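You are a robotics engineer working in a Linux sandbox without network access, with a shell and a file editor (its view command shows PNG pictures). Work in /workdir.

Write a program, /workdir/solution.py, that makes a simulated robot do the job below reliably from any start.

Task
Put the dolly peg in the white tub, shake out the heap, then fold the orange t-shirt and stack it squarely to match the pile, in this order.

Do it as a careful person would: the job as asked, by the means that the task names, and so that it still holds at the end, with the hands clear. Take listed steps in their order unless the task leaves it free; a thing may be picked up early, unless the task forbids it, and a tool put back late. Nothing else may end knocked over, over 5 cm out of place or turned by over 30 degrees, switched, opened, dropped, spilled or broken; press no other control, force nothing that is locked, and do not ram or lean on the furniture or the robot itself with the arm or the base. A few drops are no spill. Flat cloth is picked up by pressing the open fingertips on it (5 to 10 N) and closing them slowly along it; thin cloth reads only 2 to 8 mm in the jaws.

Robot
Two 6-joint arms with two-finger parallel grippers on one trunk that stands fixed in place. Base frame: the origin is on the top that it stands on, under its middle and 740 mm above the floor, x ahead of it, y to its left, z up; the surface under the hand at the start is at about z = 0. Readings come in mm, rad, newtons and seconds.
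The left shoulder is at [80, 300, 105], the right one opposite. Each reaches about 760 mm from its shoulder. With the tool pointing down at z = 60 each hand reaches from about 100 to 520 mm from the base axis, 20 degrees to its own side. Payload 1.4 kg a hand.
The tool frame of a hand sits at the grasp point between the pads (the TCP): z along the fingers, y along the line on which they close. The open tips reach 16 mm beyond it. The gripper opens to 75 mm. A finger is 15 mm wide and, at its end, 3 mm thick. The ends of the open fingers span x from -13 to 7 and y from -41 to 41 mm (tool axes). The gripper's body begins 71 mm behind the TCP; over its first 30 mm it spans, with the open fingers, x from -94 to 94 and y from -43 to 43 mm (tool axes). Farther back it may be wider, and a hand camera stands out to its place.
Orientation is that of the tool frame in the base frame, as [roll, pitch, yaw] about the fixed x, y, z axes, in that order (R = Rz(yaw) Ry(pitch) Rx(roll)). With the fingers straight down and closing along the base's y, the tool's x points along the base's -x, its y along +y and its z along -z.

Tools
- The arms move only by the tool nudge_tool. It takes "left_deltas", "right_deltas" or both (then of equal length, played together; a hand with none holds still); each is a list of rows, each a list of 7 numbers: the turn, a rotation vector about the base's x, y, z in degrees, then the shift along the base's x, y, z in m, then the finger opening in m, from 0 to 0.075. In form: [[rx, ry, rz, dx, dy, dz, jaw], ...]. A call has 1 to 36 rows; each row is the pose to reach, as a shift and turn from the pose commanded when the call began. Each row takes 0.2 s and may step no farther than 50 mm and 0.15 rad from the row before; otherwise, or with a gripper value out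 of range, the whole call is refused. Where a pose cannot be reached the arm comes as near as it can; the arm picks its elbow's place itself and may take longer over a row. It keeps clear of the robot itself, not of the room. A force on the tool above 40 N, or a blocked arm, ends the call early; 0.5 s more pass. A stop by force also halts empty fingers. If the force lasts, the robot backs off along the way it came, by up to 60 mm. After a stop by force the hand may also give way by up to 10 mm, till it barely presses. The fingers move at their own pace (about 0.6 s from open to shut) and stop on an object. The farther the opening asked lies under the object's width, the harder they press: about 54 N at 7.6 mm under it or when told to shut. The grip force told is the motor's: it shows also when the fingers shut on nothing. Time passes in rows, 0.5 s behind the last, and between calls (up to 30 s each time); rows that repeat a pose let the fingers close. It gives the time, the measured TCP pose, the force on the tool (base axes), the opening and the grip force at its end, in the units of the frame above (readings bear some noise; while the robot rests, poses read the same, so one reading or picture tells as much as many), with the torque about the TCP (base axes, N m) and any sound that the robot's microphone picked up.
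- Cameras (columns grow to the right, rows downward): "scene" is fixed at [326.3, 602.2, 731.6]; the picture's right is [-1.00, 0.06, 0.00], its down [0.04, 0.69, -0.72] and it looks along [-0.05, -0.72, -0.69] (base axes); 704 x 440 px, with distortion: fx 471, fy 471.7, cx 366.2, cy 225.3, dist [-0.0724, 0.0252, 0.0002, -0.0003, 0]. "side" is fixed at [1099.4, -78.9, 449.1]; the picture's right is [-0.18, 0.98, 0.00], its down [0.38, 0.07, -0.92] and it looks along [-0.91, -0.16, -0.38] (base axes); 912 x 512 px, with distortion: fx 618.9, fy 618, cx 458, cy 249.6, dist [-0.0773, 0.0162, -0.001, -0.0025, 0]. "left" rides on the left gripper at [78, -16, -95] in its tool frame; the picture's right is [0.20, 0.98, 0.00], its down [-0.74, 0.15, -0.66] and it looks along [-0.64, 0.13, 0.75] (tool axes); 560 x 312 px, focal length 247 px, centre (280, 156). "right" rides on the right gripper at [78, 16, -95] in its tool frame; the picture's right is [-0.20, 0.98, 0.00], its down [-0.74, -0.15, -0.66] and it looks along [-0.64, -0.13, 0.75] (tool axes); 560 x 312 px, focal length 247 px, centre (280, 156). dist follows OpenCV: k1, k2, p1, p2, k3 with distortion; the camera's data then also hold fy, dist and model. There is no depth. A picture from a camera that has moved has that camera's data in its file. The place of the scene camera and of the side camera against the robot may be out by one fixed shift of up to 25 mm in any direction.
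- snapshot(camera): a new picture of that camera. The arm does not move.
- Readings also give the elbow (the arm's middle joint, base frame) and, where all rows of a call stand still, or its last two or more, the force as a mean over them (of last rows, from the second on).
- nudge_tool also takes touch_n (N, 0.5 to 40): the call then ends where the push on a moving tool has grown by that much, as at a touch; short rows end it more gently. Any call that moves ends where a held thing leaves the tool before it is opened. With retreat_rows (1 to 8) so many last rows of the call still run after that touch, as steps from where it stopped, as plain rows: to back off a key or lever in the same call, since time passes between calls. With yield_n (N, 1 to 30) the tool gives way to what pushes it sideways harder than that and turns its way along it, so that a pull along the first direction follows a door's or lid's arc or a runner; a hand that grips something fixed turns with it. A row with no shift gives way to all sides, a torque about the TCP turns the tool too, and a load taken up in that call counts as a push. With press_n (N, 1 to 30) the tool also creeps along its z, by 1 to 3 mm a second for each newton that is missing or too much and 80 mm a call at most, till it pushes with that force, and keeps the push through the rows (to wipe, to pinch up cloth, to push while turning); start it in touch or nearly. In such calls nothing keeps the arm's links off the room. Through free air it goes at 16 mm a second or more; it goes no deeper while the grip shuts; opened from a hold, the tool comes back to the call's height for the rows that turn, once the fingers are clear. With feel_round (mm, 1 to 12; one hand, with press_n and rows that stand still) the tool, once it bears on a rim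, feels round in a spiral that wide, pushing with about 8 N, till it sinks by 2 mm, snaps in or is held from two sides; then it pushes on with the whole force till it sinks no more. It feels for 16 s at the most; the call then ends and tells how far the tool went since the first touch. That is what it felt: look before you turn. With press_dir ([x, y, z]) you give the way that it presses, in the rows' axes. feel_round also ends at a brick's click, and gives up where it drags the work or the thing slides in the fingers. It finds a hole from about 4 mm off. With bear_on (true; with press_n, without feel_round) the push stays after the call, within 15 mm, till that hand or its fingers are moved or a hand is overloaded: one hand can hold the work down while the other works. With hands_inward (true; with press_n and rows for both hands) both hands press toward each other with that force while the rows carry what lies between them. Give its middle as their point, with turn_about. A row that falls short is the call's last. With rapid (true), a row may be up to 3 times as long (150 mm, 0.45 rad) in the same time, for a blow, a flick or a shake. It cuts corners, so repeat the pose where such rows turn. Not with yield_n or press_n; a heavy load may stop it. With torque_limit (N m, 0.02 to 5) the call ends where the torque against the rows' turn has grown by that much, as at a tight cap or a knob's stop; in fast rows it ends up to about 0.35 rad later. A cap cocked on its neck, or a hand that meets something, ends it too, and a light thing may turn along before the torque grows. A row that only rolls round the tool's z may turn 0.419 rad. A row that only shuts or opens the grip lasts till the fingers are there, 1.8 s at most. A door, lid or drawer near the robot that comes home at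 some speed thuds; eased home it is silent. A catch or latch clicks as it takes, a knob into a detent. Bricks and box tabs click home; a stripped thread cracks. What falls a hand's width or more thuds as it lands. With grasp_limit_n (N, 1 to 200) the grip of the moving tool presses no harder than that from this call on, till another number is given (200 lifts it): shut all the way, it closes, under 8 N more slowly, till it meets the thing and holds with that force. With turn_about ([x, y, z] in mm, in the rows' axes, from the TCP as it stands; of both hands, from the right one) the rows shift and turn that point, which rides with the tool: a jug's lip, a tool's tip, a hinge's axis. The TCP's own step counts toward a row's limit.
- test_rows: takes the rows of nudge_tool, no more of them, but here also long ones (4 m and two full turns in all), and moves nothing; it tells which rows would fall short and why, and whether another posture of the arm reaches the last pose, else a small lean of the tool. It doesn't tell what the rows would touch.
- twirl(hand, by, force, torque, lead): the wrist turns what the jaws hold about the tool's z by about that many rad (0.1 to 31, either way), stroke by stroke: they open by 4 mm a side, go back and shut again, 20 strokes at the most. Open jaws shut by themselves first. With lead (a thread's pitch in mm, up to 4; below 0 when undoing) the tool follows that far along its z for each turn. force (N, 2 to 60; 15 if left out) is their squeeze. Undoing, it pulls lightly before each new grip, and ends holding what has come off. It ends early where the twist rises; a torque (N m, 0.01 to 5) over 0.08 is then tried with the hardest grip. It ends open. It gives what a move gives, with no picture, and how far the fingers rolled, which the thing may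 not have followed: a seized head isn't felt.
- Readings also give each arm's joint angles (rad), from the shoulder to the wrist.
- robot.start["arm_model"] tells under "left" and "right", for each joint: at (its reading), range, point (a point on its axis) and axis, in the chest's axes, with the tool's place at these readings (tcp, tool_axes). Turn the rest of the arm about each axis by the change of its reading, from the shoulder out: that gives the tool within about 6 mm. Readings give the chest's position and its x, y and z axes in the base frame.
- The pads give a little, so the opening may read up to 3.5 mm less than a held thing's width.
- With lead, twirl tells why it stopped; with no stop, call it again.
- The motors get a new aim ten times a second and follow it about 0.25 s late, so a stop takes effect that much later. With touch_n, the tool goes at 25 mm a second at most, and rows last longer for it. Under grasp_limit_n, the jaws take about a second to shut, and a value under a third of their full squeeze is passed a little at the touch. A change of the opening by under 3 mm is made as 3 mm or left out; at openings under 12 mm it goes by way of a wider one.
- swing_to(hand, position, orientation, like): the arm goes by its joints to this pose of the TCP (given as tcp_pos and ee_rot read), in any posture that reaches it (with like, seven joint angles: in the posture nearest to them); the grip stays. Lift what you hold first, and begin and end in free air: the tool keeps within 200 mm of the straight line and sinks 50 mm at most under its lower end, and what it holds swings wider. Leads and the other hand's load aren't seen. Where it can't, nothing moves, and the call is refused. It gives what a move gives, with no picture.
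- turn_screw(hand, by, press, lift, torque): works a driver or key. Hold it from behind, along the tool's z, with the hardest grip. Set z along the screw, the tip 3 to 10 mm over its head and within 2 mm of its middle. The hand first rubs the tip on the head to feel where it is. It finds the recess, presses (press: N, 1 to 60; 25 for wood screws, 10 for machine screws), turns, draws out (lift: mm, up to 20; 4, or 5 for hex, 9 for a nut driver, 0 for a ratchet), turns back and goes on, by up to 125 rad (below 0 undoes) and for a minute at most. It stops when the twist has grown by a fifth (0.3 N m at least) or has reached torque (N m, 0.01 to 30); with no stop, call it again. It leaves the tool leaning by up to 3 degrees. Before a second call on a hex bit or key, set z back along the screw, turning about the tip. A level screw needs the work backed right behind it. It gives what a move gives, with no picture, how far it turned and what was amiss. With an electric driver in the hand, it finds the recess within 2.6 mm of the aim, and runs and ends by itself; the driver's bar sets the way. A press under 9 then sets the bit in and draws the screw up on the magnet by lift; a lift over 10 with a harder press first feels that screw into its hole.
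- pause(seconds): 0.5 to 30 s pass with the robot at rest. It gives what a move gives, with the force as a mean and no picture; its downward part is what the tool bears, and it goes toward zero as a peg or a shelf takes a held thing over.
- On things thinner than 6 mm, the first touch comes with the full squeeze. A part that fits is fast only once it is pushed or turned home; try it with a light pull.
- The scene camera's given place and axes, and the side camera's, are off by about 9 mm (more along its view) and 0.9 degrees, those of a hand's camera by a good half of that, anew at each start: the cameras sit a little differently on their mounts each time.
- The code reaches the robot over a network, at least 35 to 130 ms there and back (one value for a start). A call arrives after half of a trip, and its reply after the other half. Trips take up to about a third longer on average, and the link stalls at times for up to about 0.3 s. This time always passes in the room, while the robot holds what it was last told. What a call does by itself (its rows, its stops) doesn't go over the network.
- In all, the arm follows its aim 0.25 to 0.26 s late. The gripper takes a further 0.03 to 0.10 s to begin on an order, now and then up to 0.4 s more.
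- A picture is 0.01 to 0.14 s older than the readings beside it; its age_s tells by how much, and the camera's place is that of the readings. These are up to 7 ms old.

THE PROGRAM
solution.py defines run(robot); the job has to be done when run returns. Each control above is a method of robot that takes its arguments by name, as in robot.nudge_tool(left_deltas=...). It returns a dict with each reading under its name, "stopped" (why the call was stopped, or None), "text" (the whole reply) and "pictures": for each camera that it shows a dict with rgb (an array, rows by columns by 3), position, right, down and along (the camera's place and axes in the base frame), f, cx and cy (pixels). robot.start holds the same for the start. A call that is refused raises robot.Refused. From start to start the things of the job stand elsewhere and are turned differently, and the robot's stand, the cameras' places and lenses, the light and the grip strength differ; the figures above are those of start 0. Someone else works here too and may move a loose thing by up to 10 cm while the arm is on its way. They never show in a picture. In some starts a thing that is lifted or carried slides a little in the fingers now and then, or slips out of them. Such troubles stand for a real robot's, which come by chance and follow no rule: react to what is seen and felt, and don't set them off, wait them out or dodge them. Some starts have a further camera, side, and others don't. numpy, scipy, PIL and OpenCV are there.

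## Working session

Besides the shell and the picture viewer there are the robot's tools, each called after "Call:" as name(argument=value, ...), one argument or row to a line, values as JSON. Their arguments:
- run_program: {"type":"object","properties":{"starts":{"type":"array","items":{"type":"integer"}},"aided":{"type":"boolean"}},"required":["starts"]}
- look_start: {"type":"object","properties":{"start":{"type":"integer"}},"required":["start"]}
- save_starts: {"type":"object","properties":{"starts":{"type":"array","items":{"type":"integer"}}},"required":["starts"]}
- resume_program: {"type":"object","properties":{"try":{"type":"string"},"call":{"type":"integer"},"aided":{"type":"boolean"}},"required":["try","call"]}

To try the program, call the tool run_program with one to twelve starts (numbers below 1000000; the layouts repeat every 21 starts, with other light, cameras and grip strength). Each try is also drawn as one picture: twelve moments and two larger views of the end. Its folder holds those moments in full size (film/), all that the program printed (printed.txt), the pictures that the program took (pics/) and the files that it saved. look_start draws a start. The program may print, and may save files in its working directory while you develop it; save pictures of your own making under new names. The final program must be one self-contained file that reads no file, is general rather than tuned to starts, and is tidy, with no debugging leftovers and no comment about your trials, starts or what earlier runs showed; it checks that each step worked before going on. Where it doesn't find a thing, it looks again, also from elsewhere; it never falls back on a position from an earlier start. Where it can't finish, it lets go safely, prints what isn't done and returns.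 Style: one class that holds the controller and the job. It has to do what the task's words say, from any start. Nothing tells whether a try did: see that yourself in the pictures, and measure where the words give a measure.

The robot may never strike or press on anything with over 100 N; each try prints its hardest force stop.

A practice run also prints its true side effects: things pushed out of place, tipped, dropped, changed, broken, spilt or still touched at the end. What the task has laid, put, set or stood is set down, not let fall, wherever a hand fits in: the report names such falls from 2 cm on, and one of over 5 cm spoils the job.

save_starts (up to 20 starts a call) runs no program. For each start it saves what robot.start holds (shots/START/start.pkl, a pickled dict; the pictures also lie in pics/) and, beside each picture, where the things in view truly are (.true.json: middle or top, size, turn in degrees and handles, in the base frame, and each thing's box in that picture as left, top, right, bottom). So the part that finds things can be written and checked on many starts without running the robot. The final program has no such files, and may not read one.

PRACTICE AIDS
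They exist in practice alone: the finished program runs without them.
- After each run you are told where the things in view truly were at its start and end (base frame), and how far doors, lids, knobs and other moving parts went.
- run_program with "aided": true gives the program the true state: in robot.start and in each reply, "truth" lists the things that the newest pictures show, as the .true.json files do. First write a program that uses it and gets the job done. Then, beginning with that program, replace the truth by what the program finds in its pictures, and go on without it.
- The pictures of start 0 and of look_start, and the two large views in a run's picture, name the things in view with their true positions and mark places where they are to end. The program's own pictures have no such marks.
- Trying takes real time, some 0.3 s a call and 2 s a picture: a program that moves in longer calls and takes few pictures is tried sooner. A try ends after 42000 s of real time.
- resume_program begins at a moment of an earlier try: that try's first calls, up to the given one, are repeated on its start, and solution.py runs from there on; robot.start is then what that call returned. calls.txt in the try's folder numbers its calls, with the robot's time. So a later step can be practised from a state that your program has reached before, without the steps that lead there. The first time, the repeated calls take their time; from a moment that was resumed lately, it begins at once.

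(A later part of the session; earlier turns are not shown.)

```bash
cd /workdir; cp backup/solution_060.py solution.py; grep -v '^\[[0-9]*\] snapshot' runs/061_start129/log.txt | cut -c1-230 | head -120
```

```text
[1] swing_to time_s: 537.8 left_tcp_pos: [231.1, 368.7, 338.0] left_ee_rot: [3.135, 0.802, -2.773] left_contact_force: [0.3, -0.4, -0.7] left_wrist_torque: [0.02, 0.03, -0.03] left_grip_width: 0.0 left_gripper_for
[2] swing_to time_s: 538.6 left_tcp_pos: [231.1, 368.7, 338.0] left_ee_rot: [3.135, 0.802, -2.773] left_contact_force: [0.1, -0.1, -0.2] left_wrist_torque: [0.01, 0.03, 0.01] left_grip_width: 0.0 left_gripper_forc
[3] travel<look_at_pile t=540/2  |l (236,374,333) e(2,1,-3) F(0,-1,-4) w=0.0
[4] travel<look_down t=541/3  |r (696,-240,229) e(1,1,12) F(-5,0,-1) w=0.0
[6] travel<look_down t=543/5  |r (563,-189,186) e(-1,-2,-3) F(3,0,0) w=0.0
TRUE first blue (657,-206) 4 white (664,-204) 2 tub (219,-351) -91 orange (576,-325,64) (751,-305,57) (756,-99,44) (571,-110,49) neck (651,-110,50) own (663,-123,43) (745,-100,40) (659,-193,45) (659,-195,65) top 74.0
STROKE shove pile (676,-210) 93 (230,209)
[10] travel<shove t=547/11  |r (532,-251,155) e(-2,1,-5) F(5,1,2) w=0.0
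[11] shove<stroke t=549/12  |r (531,-251,31) e(-2,0,-4) F(1,0,2) w=0.0
TRUE  blue (657,-206) 4 white (664,-204) 2 tub (219,-351) -91 orange (576,-325,64) (751,-305,57) (756,-99,44) (571,-110,49) neck (651,-110,50) own (663,-123,43) (745,-100,40) (659,-193,45) (659,-195,65) top 74.0
[14] shove<stroke t=552/16  |r (526,-251,0) e(33,5,44) F(1,0,9) w=0.0
TRUE  blue (657,-206) 4 white (664,-204) 2 tub (219,-351) -91 orange (576,-325,64) (751,-305,57) (756,-99,44) (571,-110,49) neck (651,-110,50) own (663,-123,43) (745,-100,40) (659,-193,45) (659,-195,65) top 74.0
[17] shove<stroke t=554/19  |r (532,-252,17) e(4,1,2) F(0,1,-2) w=0.0
TRUE  blue (657,-206) 4 white (664,-204) 2 tub (219,-351) -91 orange (576,-325,64) (751,-305,57) (756,-99,44) (571,-110,49) neck (651,-110,50) own (663,-123,43) (745,-100,40) (659,-193,45) (659,-195,65) top 74.0
[20] shove<stroke t=556/21  |r (554,-251,13) e(3,-1,5) F(-3,0,2) w=0.0
TRUE  blue (657,-206) 4 white (664,-204) 2 tub (219,-351) -91 orange (576,-325,64) (751,-305,57) (756,-99,44) (571,-110,49) neck (651,-110,50) own (663,-123,43) (745,-100,40) (659,-193,45) (659,-195,65) top 74.0
[23] shove<stroke t=557/24  |r (567,-251,8) e(1,-2,4) F(-3,0,0) w=0.0
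TRUE  blue (657,-206) 4 white (664,-204) 2 tub (219,-351) -91 orange (576,-325,64) (751,-305,57) (756,-99,44) (571,-110,49) neck (651,-110,50) own (663,-123,43) (745,-100,40) (659,-193,45) (659,-195,65) top 74.0
[26] shove<stroke t=559/27  |r (590,-247,5) e(0,0,2) F(-4,0,1) w=0.0
TRUE  blue (657,-206) 4 white (664,-204) 2 tub (219,-351) -91 orange (576,-325,64) (751,-305,57) (756,-99,44) (571,-110,49) neck (651,-110,50) own (663,-123,43) (745,-100,40) (659,-193,45) (659,-195,65) top 74.0
[29] shove<stroke t=560/35  |r (620,-254,3) e(-4,-2,-2) F(-5,0,0) w=0.0
TRUE  blue (676,-202) 14 white (679,-199) 12 tub (219,-351) -91 orange (617,-332,64) (786,-284,57) (755,-79,43) (575,-122,49) neck (654,-108,50) own (667,-119,43) (744,-82,40) (675,-189,45) (676,-190,65) top 74.0
[32] shove<stroke t=562/48  |r (657,-255,6) e(-4,-1,-1) F(-6,-1,2) w=0.0
TRUE  blue (702,-193) 25 white (712,-189) 22 tub (219,-351) -91 orange (668,-332,64) (825,-253,57) (758,-58,43) (588,-133,49) neck (664,-105,50) own (679,-113,43) (747,-62,39) (699,-180,45) (700,-181,65) top 74.0
[35] shove<stroke t=564/62  |r (695,-260,10) e(-3,-3,3) F(-8,0,0) w=0.0
TRUE  blue (723,-184) 36 white (735,-181) 33 orange (718,-327,65) (856,-219,57) (751,-41,43) (600,-147,50) neck (669,-105,50) own (685,-111,43) (742,-48,39) (718,-172,45) (720,-173,65) top 74.0
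[38] shove<stroke t=565/75  |r (665,-265,10) e(-2,1,-11) F(6,1,0) w=0.0
TRUE  blue (723,-184) 36 white (735,-181) 33 tub (219,-351) -91 orange (718,-327,64) (856,-219,57) (751,-41,43) (600,-148,49) neck (669,-105,50) own (685,-111,43) (742,-48,39) (718,-172,45) (720,-173,65) top 74.0
[41] rise<withdraw t=566/77  |r (662,-267,184) e(7,2,14) F(-1,0,-1) w=0.0
TRUE  blue (723,-184) 36 white (735,-181) 33 orange (718,-327,64) (856,-219,57) (751,-41,43) (600,-148,49) neck (669,-105,50) own (685,-111,43) (742,-48,39) (718,-172,45) (720,-173,65) top 74.0
[44] travel<look_at_pile t=568/79  |l (237,376,336) e(4,3,1) F(0,-1,-1) w=0.0
[45] travel<look_down t=571/82  |r (741,-256,231) e(-3,-1,4) F(-8,1,-2) w=0.0
[47] travel<look_down t=573/83  |r (616,-208,187) e(0,-1,4) F(-4,1,-1) w=0.0
[49] travel<look_down t=575/85  |r (729,-207,219) e(2,2,-4) F(-2,0,-2) w=0.0
[51] travel<look_down t=577/87  |r (596,-169,185) e(1,-1,-1) F(-4,1,-1) w=0.0
TRUE after blue (723,-184) 36 white (735,-181) 33 tub (219,-351) -91 orange (718,-327,64) (856,-219,57) (751,-41,43) (600,-148,49) neck (669,-105,50) own (685,-111,43) (742,-48,39) (718,-172,45) (720,-173,65) top 74.0
STROKE shove pile (751,-177) 127 (233,215)
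[55] travel<shove t=581/91  |r (623,-250,150) e(0,-1,-10) F(5,-1,1) w=0.0
[56] shove<stroke t=583/93  |r (622,-250,32) e(-1,-1,-3) F(0,-1,1) w=0.0
TRUE  blue (723,-184) 36 white (735,-181) 33 tub (219,-351) -91 orange (718,-327,64) (856,-219,57) (751,-41,43) (600,-148,49) neck (669,-105,50) own (685,-111,43) (742,-48,39) (718,-172,45) (720,-173,65) top 74.0
[59] shove<stroke t=586/96  |r (617,-251,0) e(36,2,54) F(0,-1,9) w=0.0
TRUE  blue (723,-184) 36 white (735,-181) 33 tub (219,-351) -91 orange (718,-327,64) (856,-219,57) (751,-41,43) (600,-148,49) neck (669,-105,50) own (685,-111,43) (742,-48,39) (718,-172,45) (720,-173,65) top 74.0
[62] shove<stroke t=588/99  |r (621,-251,11) e(2,0,-4) F(1,1,-2) w=0.0
TRUE  blue (723,-184) 36 white (735,-181) 33 tub (219,-351) -91 orange (718,-327,64) (856,-219,57) (751,-41,43) (600,-148,49) neck (669,-105,50) own (685,-111,43) (742,-48,39) (718,-172,45) (720,-173,65) top 74.0
[65] shove<stroke t=590/102  |r (637,-238,8) e(-1,0,0) F(-5,-1,0) w=0.0
TRUE  blue (723,-184) 36 white (735,-181) 33 tub (219,-351) -91 orange (718,-327,64) (856,-219,57) (751,-41,43) (600,-148,49) neck (669,-105,50) own (685,-111,43) (742,-48,39) (718,-172,45) (720,-173,65) top 74.0
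[68] shove<stroke t=591/104  |r (652,-228,13) e(0,0,4) F(-5,0,1) w=0.0
TRUE  blue (723,-184) 36 white (735,-181) 33 tub (219,-351) -91 orange (718,-327,64) (856,-219,57) (751,-41,43) (600,-148,49) neck (669,-105,50) own (685,-111,43) (742,-48,39) (718,-172,45) (720,-173,65) top 74.0
[71] shove<stroke t=592/109  |r (668,-216,7) e(-2,-2,2) F(-6,0,-1) w=0.0
TRUE  blue (725,-183) 36 white (737,-179) 33 tub (219,-351) -91 orange (718,-326,64) (857,-219,57) (755,-40,43) (602,-145,49) neck (671,-103,50) own (687,-109,43) (745,-46,39) (720,-171,45) (722,-172,65) top 74.0
[74] shove<stroke t=594/120  |r (688,-195,4) e(-4,-3,-1) F(-6,-2,0) w=0.0
TRUE  blue (748,-168) 32 white (760,-165) 29 orange (731,-310,64) (877,-213,57) (787,-27,43) (628,-122,49) neck (699,-85,50) own (715,-92,43) (777,-33,39) (744,-156,45) (745,-157,65) top 74.0
[77] shove<stroke t=596/129  |r (712,-175,10) e(-3,-4,2) F(-8,-2,0) w=0.0
TRUE  blue (775,-151) 30 white (787,-147) 27 orange (754,-293,64) (903,-200,57) (819,-11,43) (657,-101,49) neck (729,-67,50) own (745,-74,43) (809,-17,39) (771,-138,45) (773,-140,65) top 74.0
[80] shove<stroke t=597/139  |r (735,-155,9) e(-2,-5,3) F(-9,-2,0) w=0.0
TRUE  blue (801,-136) 29 white (813,-132) 26 orange (777,-277,64) (928,-187,57) (847,3,43) (683,-84,49) neck (757,-51,50) own (772,-58,43) (837,-3,39) (798,-123,45) (799,-124,65) top 74.0
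[83] shove<stroke t=598/145  |r (708,-168,8) e(-2,0,-14) F(7,1,-1) w=0.0
TRUE  blue (801,-136) 29 white (813,-132) 26 orange (777,-277,64) (928,-187,57) (847,3,43) (683,-84,49) neck (757,-51,50) own (772,-58,43) (837,-3,39) (798,-123,45) (799,-124,65) top 74.0
[86] rise<withdraw t=600/147  |r (707,-172,185) e(8,1,15) F(0,1,0) w=0.0
TRUE  blue (801,-136) 29 white (813,-132) 26 orange (777,-277,64) (928,-187,57) (847,3,43) (683,-84,49) neck (757,-51,50) own (772,-58,43) (837,-3,39) (798,-123,45) (799,-124,65) top 74.0
[89] travel<look_at_pile t=601/149  |l (237,376,338) e(4,3,3) F(0,0,-1) w=0.0
[90] travel<look_down t=604/152  |r (749,-153,240) e(-1,-1,7) F(-9,-1,-3) w=0.0
[92] travel<look_down t=606/153  |r (618,-130,183) e(0,-2,3) F(-4,0,-2) w=0.0
TRUE after blue (801,-136) 29 white (813,-132) 26 orange (777,-277,64) (928,-187,57) (847,3,43) (683,-84,49) neck (757,-51,50) own (772,-58,43) (837,-3,39) (798,-123,45) (799,-124,65) top 74.0
STROKE shove pile (829,-130) 118 (234,214)
[96] travel<shove t=610/158  |r (704,-206,144) e(0,-1,-16) F(9,0,2) w=0.0
[97] shove<stroke t=612/159  |r (703,-207,34) e(-1,-2,-1) F(-1,0,2) w=0.0
TRUE  blue (801,-136) 29 white (813,-132) 26 orange (777,-277,64) (928,-187,57) (847,3,43) (683,-84,49) neck (757,-51,50) own (772,-58,43) (837,-3,39) (798,-123,45) (799,-124,65) top 74.0
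[100] shove<stroke t=616/163  |r (699,-208,0) e(37,4,65) F(1,-1,10) w=0.0
TRUE  blue (801,-136) 29 white (813,-132) 26 orange (777,-277,64) (928,-187,57) (847,3,43) (683,-84,49) neck (757,-51,50) own (772,-58,43) (837,-3,39) (798,-123,45) (799,-124,65) top 74.0
[103] shove<stroke t=617/166  |r (702,-210,7) e(3,-2,-8) F(5,2,-2) w=0.0
TRUE  blue (801,-136) 29 white (813,-132) 26 orange (777,-277,64) (928,-187,57) (847,3,43) (683,-84,49) neck (757,-51,50) own (772,-58,43) (837,-3,39) (798,-123,45) (799,-124,65) top 74.0
[106] shove<stroke t=619/168  |r (719,-197,10) e(-2,0,2) F(-8,-2,0) w=0.0
TRUE  blue (801,-136) 29 white (813,-132) 26 orange (777,-277,64) (928,-187,57) (847,3,43) (683,-84,49) neck (757,-51,50) own (772,-58,43) (837,-3,39) (798,-123,45) (799,-124,65) top 74.0
[109] shove<stroke t=620/171  |r (737,-189,14) e(0,-1,8) F(-7,-1,1) w=0.0
TRUE  blue (801,-136) 29 white (813,-132) 26 orange (777,-277,64) (928,-187,57) (847,3,43) (683,-84,49) neck (757,-51,50) own (772,-58,43) (837,-3,39) (798,-123,45) (799,-124,65) top 74.0
[112] shove<stroke t=622/176  |r (754,-181,6) e(-1,-4,4) F(-9,-2,0) w=0.0
TRUE  blue (803,-135) 29 white (815,-131) 27 orange (781,-276,64) (930,-185,57) (848,5,43) (685,-84,49) neck (758,-50,50) own (773,-57,43) (837,-1,39) (799,-122,45) (801,-123,65) top 74.0
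[115] shove<stroke t=623/184  |r (762,-176,6) e(-2,-6,3) F(-9,-2,0) w=0.0
TRUE  blue (810,-130) 31 white (822,-127) 28 orange (791,-272,64) (939,-177,57) (851,10,43) (691,-83,49) neck (763,-47,50) own (779,-54,43) (841,4,39) (806,-118,45) (808,-119,65) top 74.0
[118] shove<stroke t=625/188  |r (738,-187,8) e(-1,1,-13) F(8,1,0) w=0.0
TRUE  blue (810,-130) 31 white (822,-127) 28 orange (791,-272,64) (939,-177,57) (851,10,43) (691,-83,49) neck (763,-47,50) own (779,-54,43) (841,4,39) (806,-118,45) (808,-119,65) top 74.0
[121] rise<withdraw t=626/190  |r (733,-192,177) e(5,1,7) F(0,0,0) w=0.0
TRUE  blue (810,-130) 31 white (822,-127) 28 orange (791,-272,64) (939,-177,57) (851,10,43) (691,-83,49) neck (763,-47,50) own (779,-54,43) (841,4,39) (806,-118,45) (808,-119,65) top 74.0
[124] travel<look_at_pile t=627/192  |l (238,376,339) e(4,3,3) F(0,0,0) w=0.0
[125] travel<look_down t=631/195  |r (758,-162,244) e(-1,-2,9) F(-10,-1,-2) w=0.0
[127] travel<look_down t=633/196  |r (628,-138,179) e(0,-3,0) F(-3,2,-2) w=0.0
TRUE after blue (810,-130) 31 white (822,-127) 28 orange (791,-272,64) (939,-177,57) (851,10,43) (691,-83,49) neck (763,-47,50) own (779,-54,43) (841,4,39) (806,-118,45) (808,-119,65) top 74.0
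```

```bash
cd /workdir; ls runs/060_start129/film; python3 - <<'E'
import cv2,glob,numpy as np
fs=sorted(glob.glob('/workdir/runs/060_start129/film/*.png'))
im=cv2.imread(fs[10]); print(im.shape)
h,w=im.shape[:2]
cv2.imwrite('/workdir/view/a.png',cv2.resize(im[int(h*0.3):,:int(w*0.5)],None,fx=4,fy=4,interpolation=cv2.INTER_CUBIC))
E
for r in runs/059_* runs/060_*; do echo $r $(grep -c swing_to $r/calls.txt) $(grep swing_to $r/calls.txt | cut -d' ' -f1 | tr '\n' ' '); done
```

```text
00_0s.png
01_23s.png
02_57s.png
03_82s.png
04_111s.png
05_145s.png
06_210s.png
07_266s.png
08_334s.png
09_419s.png
10_577s.png
11_661s.png
(400, 640, 3)
runs/059_start100 1 134
runs/059_start101 4 207 208 271 272
runs/059_start102 2 212 213
runs/059_start103 0
runs/059_start104 0
runs/059_start105 8 540 541 565 566 589 591 593 596
runs/059_start106 0
runs/059_start107 0
runs/059_start108 0
runs/059_start109 0
runs/059_start110 0
runs/059_start111 0
runs/060_start112 0
runs/060_start113 1 134
runs/060_start114 2 210 211
runs/060_start115 1 389
runs/060_start116 6 203 204 635 636 717 718
runs/060_start117 16 160 161 215 216 373 549 550 579 580 640 641 702 703 758 759 947
runs/060_start118 0
runs/060_start119 2 161 162
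runs/060_start120 2 510 511
runs/060_start125 2 231 232
runs/060_start126 0
runs/060_start129 2 374 389
```

View /workdir/view/a.png

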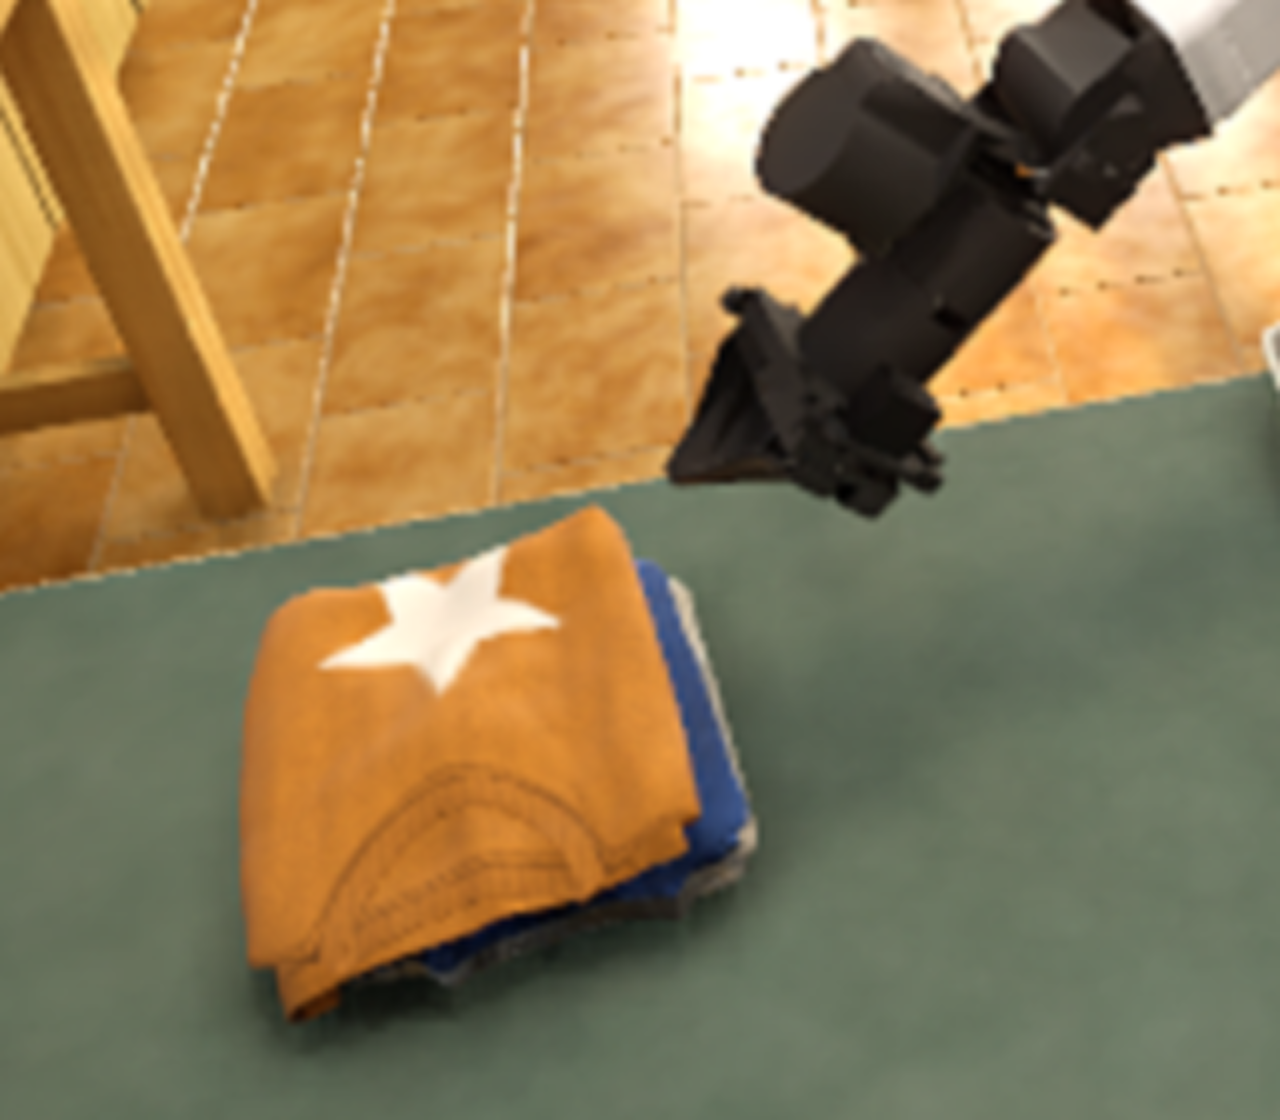

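```bash
cd /workdir; python3 - <<'E'
import re,glob
for d in sorted(glob.glob('runs/05[5-8]_*')):
    cur=None; out=[]
    try: L=open(d+'/log.txt').read().split('\n')
    except: continue
    for l in L:
        if l.startswith('STROKE shove'): cur=[]; out.append(cur)
        m=re.match(r'\[(\d+)\] shove<\S+ t=\S+ (.*?) \|(.) \((.*?)\) e\((.*?)\) F\((.*?)\)',l)
        if m and cur is not None: cur.append((m[2].strip(),m[3],eval(m[4]),eval(m[6])))
    for c in out:
        if len(c)<4: continue
        if d[5:8]<'057' and not any(x[0] for x in c): continue
        print(d[5:],c[0][1],c[1][2][:2],'tab',c[1][2][2],'|',' '.join(f"{x[2][2]-c[1][2][2]}/{x[3][0]}"+('STOP' if x[0] else '') for x in c[3:]))
E
```

```text
055_start1 r (269, -159) tab -1 | 6/-2 9/-2 11/3STOP
055_start1 r (270, -157) tab 1 | 4/0STOP
055_start1 r (267, -157) tab 0 | 5/2STOP
055_start1 r (267, -154) tab 0 | 4/-1STOP
055_start10 r (270, -169) tab -3 | 7/-3 9/-3 7/3STOP
055_start11 r (269, -173) tab -1 | 7/2STOP
055_start11 r (268, -172) tab -1 | 6/-2 8/-4 11/2STOP
055_start12 r (283, -177) tab -4 | 8/-2 7/-3 5/-3 7/3STOP
055_start12 r (318, -170) tab -3 | 7/-3 9/-3 4/2STOP
055_start12 r (338, -167) tab -2 | 8/-3 5/-4 3/1STOP
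055_start16 r (277, -166) tab 0 | 8/-1 8/-2 6/-3 8/1STOP
055_start16 r (310, -160) tab 0 | 9/-2 6/0STOP
055_start16 r (309, -156) tab 0 | 10/-1 6/-3 6/-4 5/0STOP
055_start16 r (325, -158) tab 0 | 12/2STOP
055_start18 r (269, -165) tab 0 | 5/-3 8/-3 7/2STOP
055_start21 r (280, -181) tab -5 | 9/2STOP
055_start21 r (274, -185) tab -3 | 4/-1 7/-3 8/-4 3/-5 3/2STOP
055_start26 r (284, -157) tab -1 | 8/-2 5/-3 7/-4 4/-4 7/2STOP
055_start4 r (293, -159) tab -1 | 8/2STOP
057_start43 l (272, -160) tab 0 | 10/-2 7/-1 8/-2 11/-4 10/0 5/-3 11/2
057_start43 l (340, -123) tab -1 | 10/-2 9/-2 5/-2 6/-3 9/-5 7/-5 12/-5 8/4
057_start43 l (399, -186) tab 0 | 15/-4 10/-4 6/-3 7/-5 8/-6 8/-4 9/5
057_start43 r (452, -202) tab 1 | 9/-4 9/-3 13/-4 5/-4 2/-5 5/-5 11/4
057_start43 r (522, -257) tab 0 | 11/-4 12/-3 6/-4 4/-5 6/-6 11/-6 12/5
057_start44 l (282, -167) tab 7 | 11/-1 11/0 7/-1 5/-1 5/-2 11/-4 10/3
057_start44 l (391, -114) tab 6 | 12/-3 7/-3 5/-4 6/-4 10/-6 10/-6 9/4
057_start44 r (467, -150) tab 1 | 10/-1 8/0 7/-2 4/-4 8/-5 7/-6 7/-6 12/5
057_start44 r (521, -272) tab -2 | 9/-4 9/-5 8/-4 3/-4 9/-6 7/-6 11/-7 11/4
057_start45 l (280, -167) tab 6 | 11/-1 10/-1 6/-2 7/-2 6/-4 7/-4 7/2
057_start45 l (352, -158) tab 4 | 12/-2 13/-1 5/-4 5/-4 6/-4 10/-5 8/4
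057_start45 r (427, -203) tab 0 | 9/-4 10/-3 9/-4 8/-4 2/-5 8/-5 18/4
057_start45 r (505, -243) tab -1 | 10/-3 9/-4 9/-4 3/-5 4/-5 6/-7 9/-6 13/4
057_start45 r (596, -266) tab -1 | 10/-5 10/-5 8/-5 6/-5 8/-8 8/5
057_start45 r (645, -263) tab -1 | 9/-5 11/-6 9/-6 5/-8 6/-7 7/-10 6/7
057_start46 l (282, -177) tab 6 | 7/-1 13/-2 3/1 3/-1 2/-1 7/-3 7/2
057_start46 l (355, -137) tab 3 | 10/-2 13/-2 6/-3 5/-3 8/-4 8/-5 8/-6 8/5
057_start46 r (430, -187) tab 0 | 8/-4 10/-4 9/-3 7/-4 8/-5 4/-5 19/4
057_start46 r (479, -214) tab 0 | 9/-4 9/-4 6/-4 3/-5 5/-5 9/-6 14/5
057_start46 r (547, -240) tab -1 | 8/-5 7/-4 9/-4 4/-6 6/-6 9/-7 7/-7 8/5
057_start48 l (275, -183) tab 5 | 8/0 10/-2 10/-3 9/-3 7/-3 7/-4 4/2
057_start48 r (361, -198) tab 0 | 6/-4 8/-3 7/-3 5/-4 4/-5 6/-5 18/3
057_start48 r (444, -217) tab -2 | 9/-3 10/-4 3/-3 2/-5 10/-5 8/-6 7/-6 17/3
057_start48 r (523, -177) tab -2 | 10/-3 7/-4 7/-5 5/-5 9/-5 13/4
057_start48 r (567, -166) tab -1 | 8/-5 10/-4 9/-5 4/-6 10/-6 6/-7 11/5
057_start49 l (278, -172) tab 4 | 9/-1 13/-1 10/1 7/-1 4/-1 9/-4 8/2
057_start49 l (331, -152) tab 3 | 13/-2 9/-2 7/-2 6/-4 9/-4 6/-5 6/3
057_start49 r (399, -191) tab 0 | 8/-2 9/-4 9/-3 4/-5 5/-4 4/-5 8/-5 12/4
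057_start49 r (478, -210) tab -1 | 10/-3 13/-5 4/-4 3/-5 3/-5 13/3
057_start49 r (518, -227) tab -1 | 14/-4 9/-4 5/-4 3/-5 5/-5 10/-6 13/5
057_start49 r (579, -230) tab -1 | 9/-5 11/-3 9/-5 10/-4 11/4
057_start49 r (581, -230) tab -1 | 10/-5 8/-6 11/-5 7/-5 11/4
057_start49 r (582, -231) tab -2 | 8/-5 11/-5 9/-5 8/-5 15/5
057_start49 r (579, -232) tab -2 | 8/-4 10/-5 12/-5 7/-6 11/4
057_start49 r (580, -233) tab -1 | 5/-4 11/-5 9/-4 9/-5 10/3
057_start49 r (582, -232) tab -1 | 11/-4 10/-4 8/-5 6/-5 8/4
057_start49 r (583, -229) tab -2 | 8/-4 10/-4 9/-4 8/-4 14/5
057_start50 l (284, -169) tab 7 | 10/-1 5/1 5/1 3/-1 2/2 8/-2 10/2
057_start50 l (367, -122) tab 4 | 11/-2 10/-3 8/-4 4/-3 5/-4 8/-5 10/-5 7/4
057_start50 r (443, -163) tab 3 | 9/-2 10/-2 8/-2 5/-3 8/-5 7/-5 6/-6 13/4
057_start50 r (525, -265) tab 3 | 11/-4 9/-4 6/-4 2/-6 8/-6 12/4
057_start50 r (582, -304) tab 1 | 12/-4 9/-5 9/-4 5/-6 7/-7 7/-7 9/7
057_start50 r (647, -300) tab 2 | 8/-6 14/-5 7/-6 9/-7 12/4
057_start55 l (278, -162) tab 3 | 8/0 6/0 7/0 2/-2 4/0 9/-3 13/3
057_start55 l (345, -122) tab 2 | 9/-3 11/-1 4/-3 5/-4 5/-4 8/-4 8/-6 9/3
057_start55 r (404, -155) tab -3 | 10/-2 9/-4 8/-3 6/-4 6/-4 6/-5 8/-5 13/4
057_start55 r (471, -248) tab -2 | 12/-3 10/-4 8/-4 2/-5 2/-4 15/4
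057_start55 r (513, -282) tab -2 | 12/-3 11/-3 3/-5 2/-7 4/-5 8/-6 13/4
057_start56 l (289, -168) tab 7 | 21/-1 2/-4 2/-1 6/-2 2/0 10/-3 5/2
057_start56 l (348, -145) tab 4 | 11/-3 13/-1 5/-2 3/-4 8/-5 9/-5 10/-5 8/4
057_start56 r (419, -189) tab 1 | 8/-3 7/-4 8/-3 8/-5 7/-6 3/-6 16/4
057_start56 r (476, -212) tab 0 | 7/-4 9/-4 8/-4 4/-7 4/-5 10/-6 14/5
057_start56 r (546, -234) tab 0 | 11/-5 7/-5 7/-5 4/-6 8/-7 10/-7 11/6
057_start58 l (279, -161) tab 6 | 12/-1 9/-1 8/-2 8/-3 11/-4 7/-3 9/2
057_start58 l (359, -160) tab 5 | 13/-3 13/-2 5/-3 4/-4 8/-6 10/-5 9/-6 7/3
057_start58 r (445, -225) tab -1 | 8/-3 9/-2 8/-3 3/-5 5/-6 10/-6 15/4
057_start58 r (526, -223) tab -2 | 10/-4 8/-4 5/-4 6/-5 9/-6 9/-5 11/-6 12/6
057_start61 l (290, -162) tab 5 | 12/-1 8/-2 9/-2 5/-3 8/-3 7/-4 6/1
057_start61 l (355, -152) tab 3 | 12/-3 11/-2 7/-2 5/-4 9/-5 8/-5 8/3
057_start61 r (421, -197) tab -2 | 9/-2 9/-4 8/-3 7/-4 3/-4 4/-5 7/-4 12/4
057_start61 r (503, -225) tab -3 | 10/-3 10/-4 7/-4 4/-5 5/-5 13/5
057_start61 r (541, -216) tab -2 | 9/-4 7/-4 8/-5 4/-5 8/-6 8/-7 10/5
057_start62 l (291, -182) tab 4 | 9/-2 4/-1 3/-1 3/0 3/2 6/-2 7/3
057_start62 l (362, -128) tab 2 | 11/-3 11/-3 5/-3 3/-5 6/-4 7/-4 10/-5 8/3
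057_start62 r (434, -165) tab 2 | 9/-4 10/-4 8/-3 5/-5 9/-6 8/-5 14/3
057_start62 r (491, -255) tab 1 | 11/-4 12/-4 6/-4 4/-5 5/-5 10/-6 13/4
057_start62 r (575, -296) tab 0 | 10/-6 9/-4 11/-5 5/-6 6/-7 13/-8 9/6
058_start71 l (290, -174) tab 5 | 13/-1 8/0 10/0 2/-4 2/2 16/-4 6/3
058_start71 l (386, -122) tab 3 | 15/-2 9/-2 6/-4 5/-4 11/-5 7/-5 9/3
058_start71 r (462, -169) tab -3 | 9/-3 10/-3 7/-4 7/-5 7/-5 7/-5 7/-6 13/4
058_start71 r (549, -281) tab -4 | 9/-3 9/-5 7/-6 7/-5 7/-6 9/-6 10/-8 8/6
058_start72 l (284, -173) tab 6 | 11/-1 11/-2 10/-3 7/-3 8/-4 6/-6 4/3
058_start72 l (368, -217) tab 7 | 17/0 8/1 11/-3 11/-3 1/-1 5/-1 14/-4 10/-1
058_start72 r (445, -199) tab 0 | 9/-3 12/-3 5/-4 2/-5 9/-5 7/-5 9/-5 13/4
058_start72 r (526, -150) tab -1 | 9/-4 11/-4 8/-5 8/-4 10/-7 10/-7 7/-9 7/6
058_start73 l (278, -168) tab 1 | 11/-2 10/0 7/-1 7/-3 11/-2 9/-2 9/2
058_start73 l (335, -150) tab 0 | 11/-2 9/-2 8/-2 6/-4 6/-4 7/-6 8/4
058_start73 r (404, -186) tab -3 | 8/-3 8/-2 8/-4 7/-4 7/-5 4/-5 8/-4 13/3
058_start73 r (492, -223) tab -4 | 9/-4 10/-4 8/-4 2/-5 9/-5 8/-6 9/-6 13/4
058_start74 l (278, -173) tab 5 | 8/0 13/-1 10/0 2/-4 2/2 11/-3 4/2
058_start74 l (369, -122) tab 3 | 13/-3 11/-3 4/-3 4/-5 9/-4 7/-5 9/-5 8/4
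058_start74 r (441, -171) tab -1 | 9/-3 10/-3 8/-4 7/-4 6/-5 6/-6 7/-6 12/5
058_start74 r (535, -285) tab -1 | 13/-4 7/-4 7/-4 7/-5 6/-5 11/-6 10/-7 13/7
058_start75 l (276, -184) tab 4 | 10/-1 8/-1 9/-1 3/-4 2/1 3/0 8/0
058_start75 l (371, -146) tab 2 | 15/-3 10/-2 4/-3 9/-4 8/-4 10/-6 7/5
058_start75 r (463, -200) tab -2 | 9/-3 9/-3 5/-4 6/-5 8/-4 8/-5 12/4
058_start75 r (546, -223) tab -3 | 12/-4 8/-3 7/-4 6/-6 10/-6 8/-6 13/4
058_start82 l (286, -167) tab 7 | 9/-2 11/-2 9/-2 6/-3 7/-4 7/-4 7/2
058_start82 l (364, -155) tab 6 | 12/-2 14/-3 2/-3 6/-5 4/-5 9/-6 5/4
058_start82 r (440, -198) tab -1 | 10/-4 10/-3 9/-3 5/-5 3/-5 8/-5 13/4
058_start82 r (523, -219) tab -1 | 10/-4 7/-4 8/-5 4/-6 11/-5 8/-6 12/6
```

```bash
cd /workdir; cat dev/seq2.py; cat src/50_cloth* src/70_fold*
```

```text
"""seq2.py RUN_startN ...: the fused surveys of plain runs, with the grasp looks that follow"""
import sys; sys.path.insert(0,'/workdir/dev')
from rp import *
k=float(os.environ.get('S',0.42)); ims=[];labs=[]
def surveys(r):
    j=job(r); S=shots(r); out=[]; i=14
    while i<len(S)-5:
        if ''.join(f.split('_')[-1][0] for c,f in S[i:i+6])=='lrlrlr' and S[i+5][0]-S[i][0]<=8:
            vs=[load(j,f) for c,f in S[i:i+6]]
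            for a,b in zip(vs[::2],vs[1::2]): a['arms']=b['arms']=[j.balls('left',a['reading']+j.error['left'][:6]),j.balls('right',b['reading']+j.error['right'][:6])]
            out.append((S[i+5][0],vs,[load(j,f,False) for c,f in S[i+6:i+8] if c-S[i+5][0]<8])); i+=6
        else: i+=1
    return j,out
if __name__=='__main__':
  for a in sys.argv[1:]:
    r,lo,hi=(a.split(':')+['',''])[:3]; j,out=surveys(r)
    for c,vs,nxt in out:
        if not int(lo or 0)<=c<=int(hi or 9999): continue
        pts=[j.forward(v['hand'],v['reading']+j.error[v['hand']][:6])[0][:2] for v in nxt]
        o=j.cloth(vs); b=j.box(o); m=j.measure(vs,o)
        print(r,c,'area',round(cv2.contourArea(o)/1000),I([b['length'],b['width'],np.degrees(b['along'])]),'flat' if m else '','halved' if j.lies_halved(o) else '',*map(I,pts))
        ims.append(disp(fused(j,vs),(60,720),(-340,400),k,None,pts,[])); labs.append(f"{r.split('start')[1]}:{c}")
  montage(ims,'/workdir/view/a.png',min(len(ims),max(1,1650//ims[0].shape[1])),None,labs)

    # ---- Handling cloth ----

    def cloth(self, views):
        """The outline of the orange shirt."""
        found = self.outlines(self.chart(views, ['orange'], 5.0), 4000)
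        if not found:
            raise Mishap('the shirt does not show')
        return found[0]

    def look_at_shirt(self):
        """Views of the working area, from further places while the shirt does not show, and the shirt's outline."""
        views = self.survey()
        for spot in LOOKOUTS:
            try:
                return views, self.cloth(views)
            except Mishap:
                views += self.look_down(spot)
        raise RuntimeError('the shirt was not found')

    def spot(self, tip, out, offset, axes, play=80.0):
        """A grasp at an offset from a tip of the outline; out leads off the cloth, play lets the tip wander along its edge."""
        out = out / np.linalg.norm(out)
        return {'tip': np.array(tip, float), 'out': out, 'offset': offset - self.depth * out, 'axes': axes, 'play': play}

    def closing(self, hand, point, line):
        """Upright tool axes that close along a line, with the camera on the side that suits the arm."""
        natural = self.heading(point - [BASE_X, SIDE[hand] * BASE_Y]) + PI - 0.45 * SIDE[hand]
        camera = self.heading(line) + PI / 2
        return self.tool(camera + PI * (np.cos(camera - natural) < 0))

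    def fingertips(self, hand):
        point, axes = self.aim(hand)
        return point + TIP * axes[:, 2]

    def grasps(self, spots, height):
        postures = self.postures({h: np.append(s['tip'] + s['offset'], height) for h, s in spots.items()},
                                 {h: s['axes'] for h, s in spots.items()}, level=True, ahead=TIP)
        if self.room(postures) < 10:
            raise Mishap('the arms would meet')
        return postures

    def rim(self, view, height):
        """The points of the shirt's outline that a view shows."""
        chart = self.chart([view], ['orange'], height)
        return self.cells((chart > 0.5) & (cv2.dilate(np.uint8(chart <= 0.5), np.ones((3, 3))) > 0))

    def refind(self, hand, spot, height):
        """Finds the tip of a spot anew from close by; the flatter the camera looks at it, the less that counts."""
        view = self.view(hand)
        sight = self.eye(view)[0] - np.append(spot['tip'], height)
        trust = np.interp(sight[2] / np.linalg.norm(sight), [0.5, 0.75], [0, 1])
        points = self.rim(view, height + 5) - spot['tip']
        points = points[np.linalg.norm(points, axis=1) < 50]
        if len(points) >= 10:
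            score = points @ spot['out'] - (points @ spot['out'][::-1].dot(np.diag([-1, 1]))) ** 2 / spot['play']
            shift = points[score > score.max() - 1.5].mean(0)
            if np.linalg.norm(shift) < 1.6 * spot['play']:
                spot['tip'] = spot['tip'] + trust * shift
        elif trust > 0.5:
            raise Mishap('the cloth is not where it was seen')

    def pinch(self, spots, opening, height=0.0):
        """Presses open fingertips on the cloth, closes them along it and lifts it a little."""
        def raised(by):
            return self.shifted(dict.fromkeys(spots, by * UP), grasps)

        def pressed(postures):
            return {h: q + self.load(h, q, -PINCH * UP) for h, q in postures.items()}

        grasps = self.grasps(spots, height)
        high, low = self.route(raised(130)), raised(55)
        self.move({h: [*high[h], low[h]] for h in spots}, dict.fromkeys(spots, 75.0), step=70, hold=2)
        for hand, spot in spots.items():
            if 'out' in spot:
                self.refind(hand, spot, height)
        grasps = self.grasps(spots, height)
        self.move(raised(35), dict.fromkeys(spots, opening), rows=2, hold=1)
        legs = raised(16), raised(8), raised(3), pressed(raised(3))
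        self.move({h: [leg[h] for leg in legs] for h in spots}, step=22, hold=1)
        for _ in range(3):
            self.move(pressed(self.shifted({h: (self.place(h) - self.forward(h, grasps[h])[0]) * UP for h in spots}, grasps)))
            try:
                self.move({h: self.goal[h] for h in spots}, dict.fromkeys(spots, 0.0), rows=3, hold=1)
                return self.carry(raised(25))
            except Mishap:
                if not self.state['stopped'] or max(self.jaw[h] for h in spots) == 0:
                    raise
        raise Mishap('the cloth keeps leaving the fingers')

    def carry(self, ways, step=45.0, hold=0):
        """Moves hands that hold cloth; high over the table, a move that is cut short is taken up again once."""
        try:
            self.move(ways, step=step, hold=hold)
        except Mishap:
            slipped = 'left the tool' in str(self.state['stopped'])
            if slipped or not all(self.holds(h) and self.place(h)[2] > 120 for h in ways):
                raise
            ways = {h: np.reshape(way, (-1, 6)) for h, way in ways.items()}
            nearest = sum(np.linalg.norm(way - self.joints(h), axis=1) for h, way in ways.items()).argmin()
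            self.move({h: way[nearest:] for h, way in ways.items()}, step=30, hold=hold)
        if not all(self.holds(h) for h in ways):
            raise Mishap('the cloth is not in the fingers')

    def holds(self, hand):
        return self.jaw[hand] == 0 and self.width(hand) > 0.9

    def course(self, waypoints, axes=None):
        """Postures that take the fingertips through waypoints (each a point for every hand).

        The tools keep near to the axes, which are given once or for each waypoint, else near to their present ones.
        """
        near, ways = self.goal, {h: [] for h in waypoints[0]}
        axes = axes or self.axes()
        for points, wanted in zip(waypoints, axes if isinstance(axes, list) else [axes] * len(waypoints)):
            near = self.postures(points, wanted, near=near, ahead=TIP)
            for hand in ways:
                ways[hand].append(near[hand])
        return ways

    def release(self, opening=45.0, away=None):
        """Lets go of cloth that the hands have brought down, and leaves it upward or by a level shift for each."""
        away = away or dict.fromkeys(HANDS, np.zeros(2))
        self.move({h: self.goal[h] for h in away}, dict.fromkeys(away, opening), hold=1)
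        low, high = (self.shifted({h: np.append(part * away[h], z) for h in away}) for part, z in ((0.7, 10), (1, 65)))
        self.move({h: [low[h], high[h]] for h in away})

    def pair(self, x, z, span, y=MIDDLE, turn=0.0):
        """Points for the two hands, a span apart round a middle, side by side unless they are turned."""
        return {h: np.append([x, y] + SIDE[h] * span / 2 * self.unit(PI / 2 + turn), z) for h in HANDS}

    def axes(self):
        return {h: self.aim(h)[1] for h in HANDS}

    def facing(self, lean, turn=0.0):
        """Tools side by side that lean toward each other, with the cameras outside."""
        return {h: self.tool(turn + SIDE[h] * PI / 2, lean) for h in HANDS}

    def stretch(self, widest):
        """Draws the hands apart until the cloth between them is taut, or to the widest span; gives their distance."""
        for _ in range(16):
            span = self.place('left')[1] - self.place('right')[1]
            if span > widest or self.aim('left')[0][1] - self.aim('right')[0][1] > span + 15:
                break
            self.carry(self.shifted({h: np.array([0, 13.0 * SIDE[h], 0]) for h in HANDS}))
        return span

    def shake(self):
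        high = {h: self.goal[h] for h in HANDS}
        low = self.shifted(dict.fromkeys(HANDS, np.array([-30.0, 0, -70])))
        self.carry({h: [low[h], low[h], high[h], high[h]] * 2 for h in HANDS}, step=140)

    # ---- Folding ----

    def measure(self, views, outline):
        """The frame of a shirt that lies flat, face up and with its neck far, or None.

        It holds the middle of the star, the star's axes (left, ahead) and where the body's sides lie along the first.
        """
        pale = np.nan_to_num(self.chart(views, ['white', 'pale'], 8.0)) * self.inside(cv2.convexHull(outline), 0)
        for star in self.outlines(pale, 3200)[:1]:
            cells = self.cells(self.inside(star, 0))
            middle = cells.mean(0)
            turn = np.angle((((cells - middle) @ [1, 1j]) ** 5).sum()) / 5
            axes = np.array([self.unit(turn + PI / 2), self.unit(turn)])
            u, v = axes @ (outline - middle).T
            if 130 < v.max() < 210 and v.min() < -150 and abs(turn) < 0.27 and cv2.contourArea(outline) > 108000:
                sides = [np.median(u[(abs(v + 80) < 35) & (side * u > 0)]) for side in (1, -1)]
                if 280 < sides[0] - sides[1] < 340:
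                    return {'star': middle, 'axes': axes, 'sides': sides, 'outline': outline}
        return None

    @staticmethod
    def side(outline, out):
        """The middle of the straight side of an outline to which out leads, and the direction square to that side."""
        left = out[::-1] * [-1, 1]
        u, v = outline @ left, outline @ out
        stations = np.linspace(u.min(), u.max(), 24)[3:-3]
        reach = np.array([v[abs(u - s) < 4].max() for s in stations])
        slope = np.median((reach[9:] - reach[:9]) / (stations[9:] - stations[:9]))
        middle = stations.mean() * left + np.median(reach - slope * (stations - stations.mean())) * out
        return middle, (out - slope * left) / np.hypot(1, slope)

    @staticmethod
    def crossing(outline, point, along):
        """Where a line enters and leaves an outline; the end to which it leads comes first."""
        v = ((outline - point) @ along)[abs((outline - point) @ (along[::-1] * [-1, 1])) < 3]
        if len(v) < 2:
            raise Mishap('the shirt does not lie as it should')
        return point + v.max() * along, point + v.min() * along

    def take_line(self, ends, axes, inward):
        """Takes a line across the shirt, so far inward of its ends (left, right); gives the distance of the hands."""
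        out = (ends[0] - ends[1]) / np.linalg.norm(ends[0] - ends[1])
        self.pinch({h: self.spot(end, SIDE[h] * out, -by * SIDE[h] * out, axes[h], 8.0)
                    for h, end, by in zip(HANDS, ends, inward)}, 42.0)
        return np.linalg.norm(self.fingertips('left') - self.fingertips('right'))

    def halve(self, shirt):
        """Hangs the shirt from the line across its middle and lays it down on its lower half, collar to the left."""
        left, ahead = shirt['axes']
        middle = shirt['star'] - BELOW_STAR * ahead
        ends = [end if abs((end - middle) @ left) < abs(side) + 12 else middle + side * left
                for end, side in zip(self.crossing(shirt['outline'], middle, left), shirt['sides'])]
        span = self.take_line(ends, self.facing(0.25, self.heading(ahead)), (22, 22)) + 6
        self.drawn = None
        way = ((370, 45, 120, 0), (370, 45, 270, 0), (360, 70, 270, 0.5), (350, 120, 270, 1.0), (335, 200, 265, 1.5))
        self.carry(self.course([self.pair(x, z, span, y, turn) for x, y, z, turn in way],
                               [self.facing(0.3, turn) for *_, turn in way]), hold=2)
        way = ((335, 240, 225), (340, 190, 175), (346, 115, 145), (352, 50, 80), (356, 0, 35), (360, -40, 8))
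        self.carry(self.course([self.pair(x, z, span, y, 1.55) for x, y, z in way], self.facing(0.3, 1.55)), step=35)
        self.release(40.0)

    def lies_halved(self, outline):
        shirt = self.box(outline)
        return (370 < shirt['length'] < 520 and 200 < shirt['width'] < 275 and abs(np.sin(shirt['along'])) < 0.35
                and cv2.contourArea(outline) > 62000)

    def take_side(self, outline):
        """Takes the halved shirt by the ends of the line on which its near side is to be folded; gives the span."""
        middle, out = self.side(outline, self.unit(-PI / 2))
        turn = self.heading(-out) - PI / 2
        centre = np.mean(self.crossing(outline, middle - 30 * out, self.unit(turn)), 0)
        ends = self.crossing(outline, centre - PANEL / 2 * self.unit(turn), -out)
        span = self.take_line(ends, self.facing(0.3, turn), (28, 17))
        if self.width('left') < 3.3 and not self.depth:
            raise Mishap('the lower layer is not in the fingers')
        return span + 20

    def lay_on(self, outline, pile):
        """Lets the halved shirt down on the pile, to and fro, so that both its sides come to lie under its middle."""
        span, turn = self.take_side(outline), pile['along'] - PI / 2
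        x, y = np.mean([self.fingertips(h)[:2] for h in HANDS], 0)
        way = [self.pair(x + ahead, z, span, y - aside) for ahead, aside, z in ((30, 0, 110), (85, 0, 270), (95, 25, 375))]
        self.carry(self.course(way, self.facing(0.3)))
        near, far = 14.5 - PANEL / 2, 22.5 + PANEL / 2
        way = ((far - 200, PANEL + 165), (far - 190, PANEL + 45), (far - 120, PANEL), (far - 50, PANEL), (far + 22, PANEL + 5),
               (far - 5, PANEL - 6), (far - 60, PANEL - 36), (near + 68, 70), (near + 33, 45), (near, 22))
        centre = pile['centre'] - 8.5 * self.unit(pile['along'])
        way = [(*(centre + ahead * self.unit(turn)), PILE + z) for ahead, z in way]
        ways = self.course([self.pair(x, z, span, y, turn) for x, y, z in way], self.facing(0.3, turn))
        self.carry({h: way[0] for h, way in ways.items()}, hold=3)
        self.carry({h: way[1:] for h, way in ways.items()}, step=30, hold=1)
        self.settle(HANDS)
        self.release(36.0)
```

```bash
cd /workdir; python3 dev/seq2.py 060_start120:200:310; sed -n '286,304p' runs/060_start120/calls.txt | tr '\n' ';'
```

```text
060_start120 216 area 115 (410,374,92) flat  (318,192) (344,-81)
060_start120 238 area 65 (373,221,180)  halved (590,-327) (465,-258)
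060_start120 297 area 65 (370,222,0)   (491,-203) (356,-171)
286 422.0 s snapshot;287 424.0 s nudge_tool;288 424.1 s snapshot;289 426.4 s nudge_tool;290 426.5 s snapshot;291 426.6 s snapshot;292 428.6 s nudge_tool;293 428.7 s snapshot;294 428.8 s snapshot;295 430.6 s nudge_tool;296 430.7 s snapshot;297 430.8 s snapshot;298 433.3 s nudge_tool;299 435.1 s nudge_tool;300 435.2 s snapshot;301 437.2 s nudge_tool;302 437.3 s snapshot;303 438.2 s nudge_tool;304 440.2 s nudge_tool;
```

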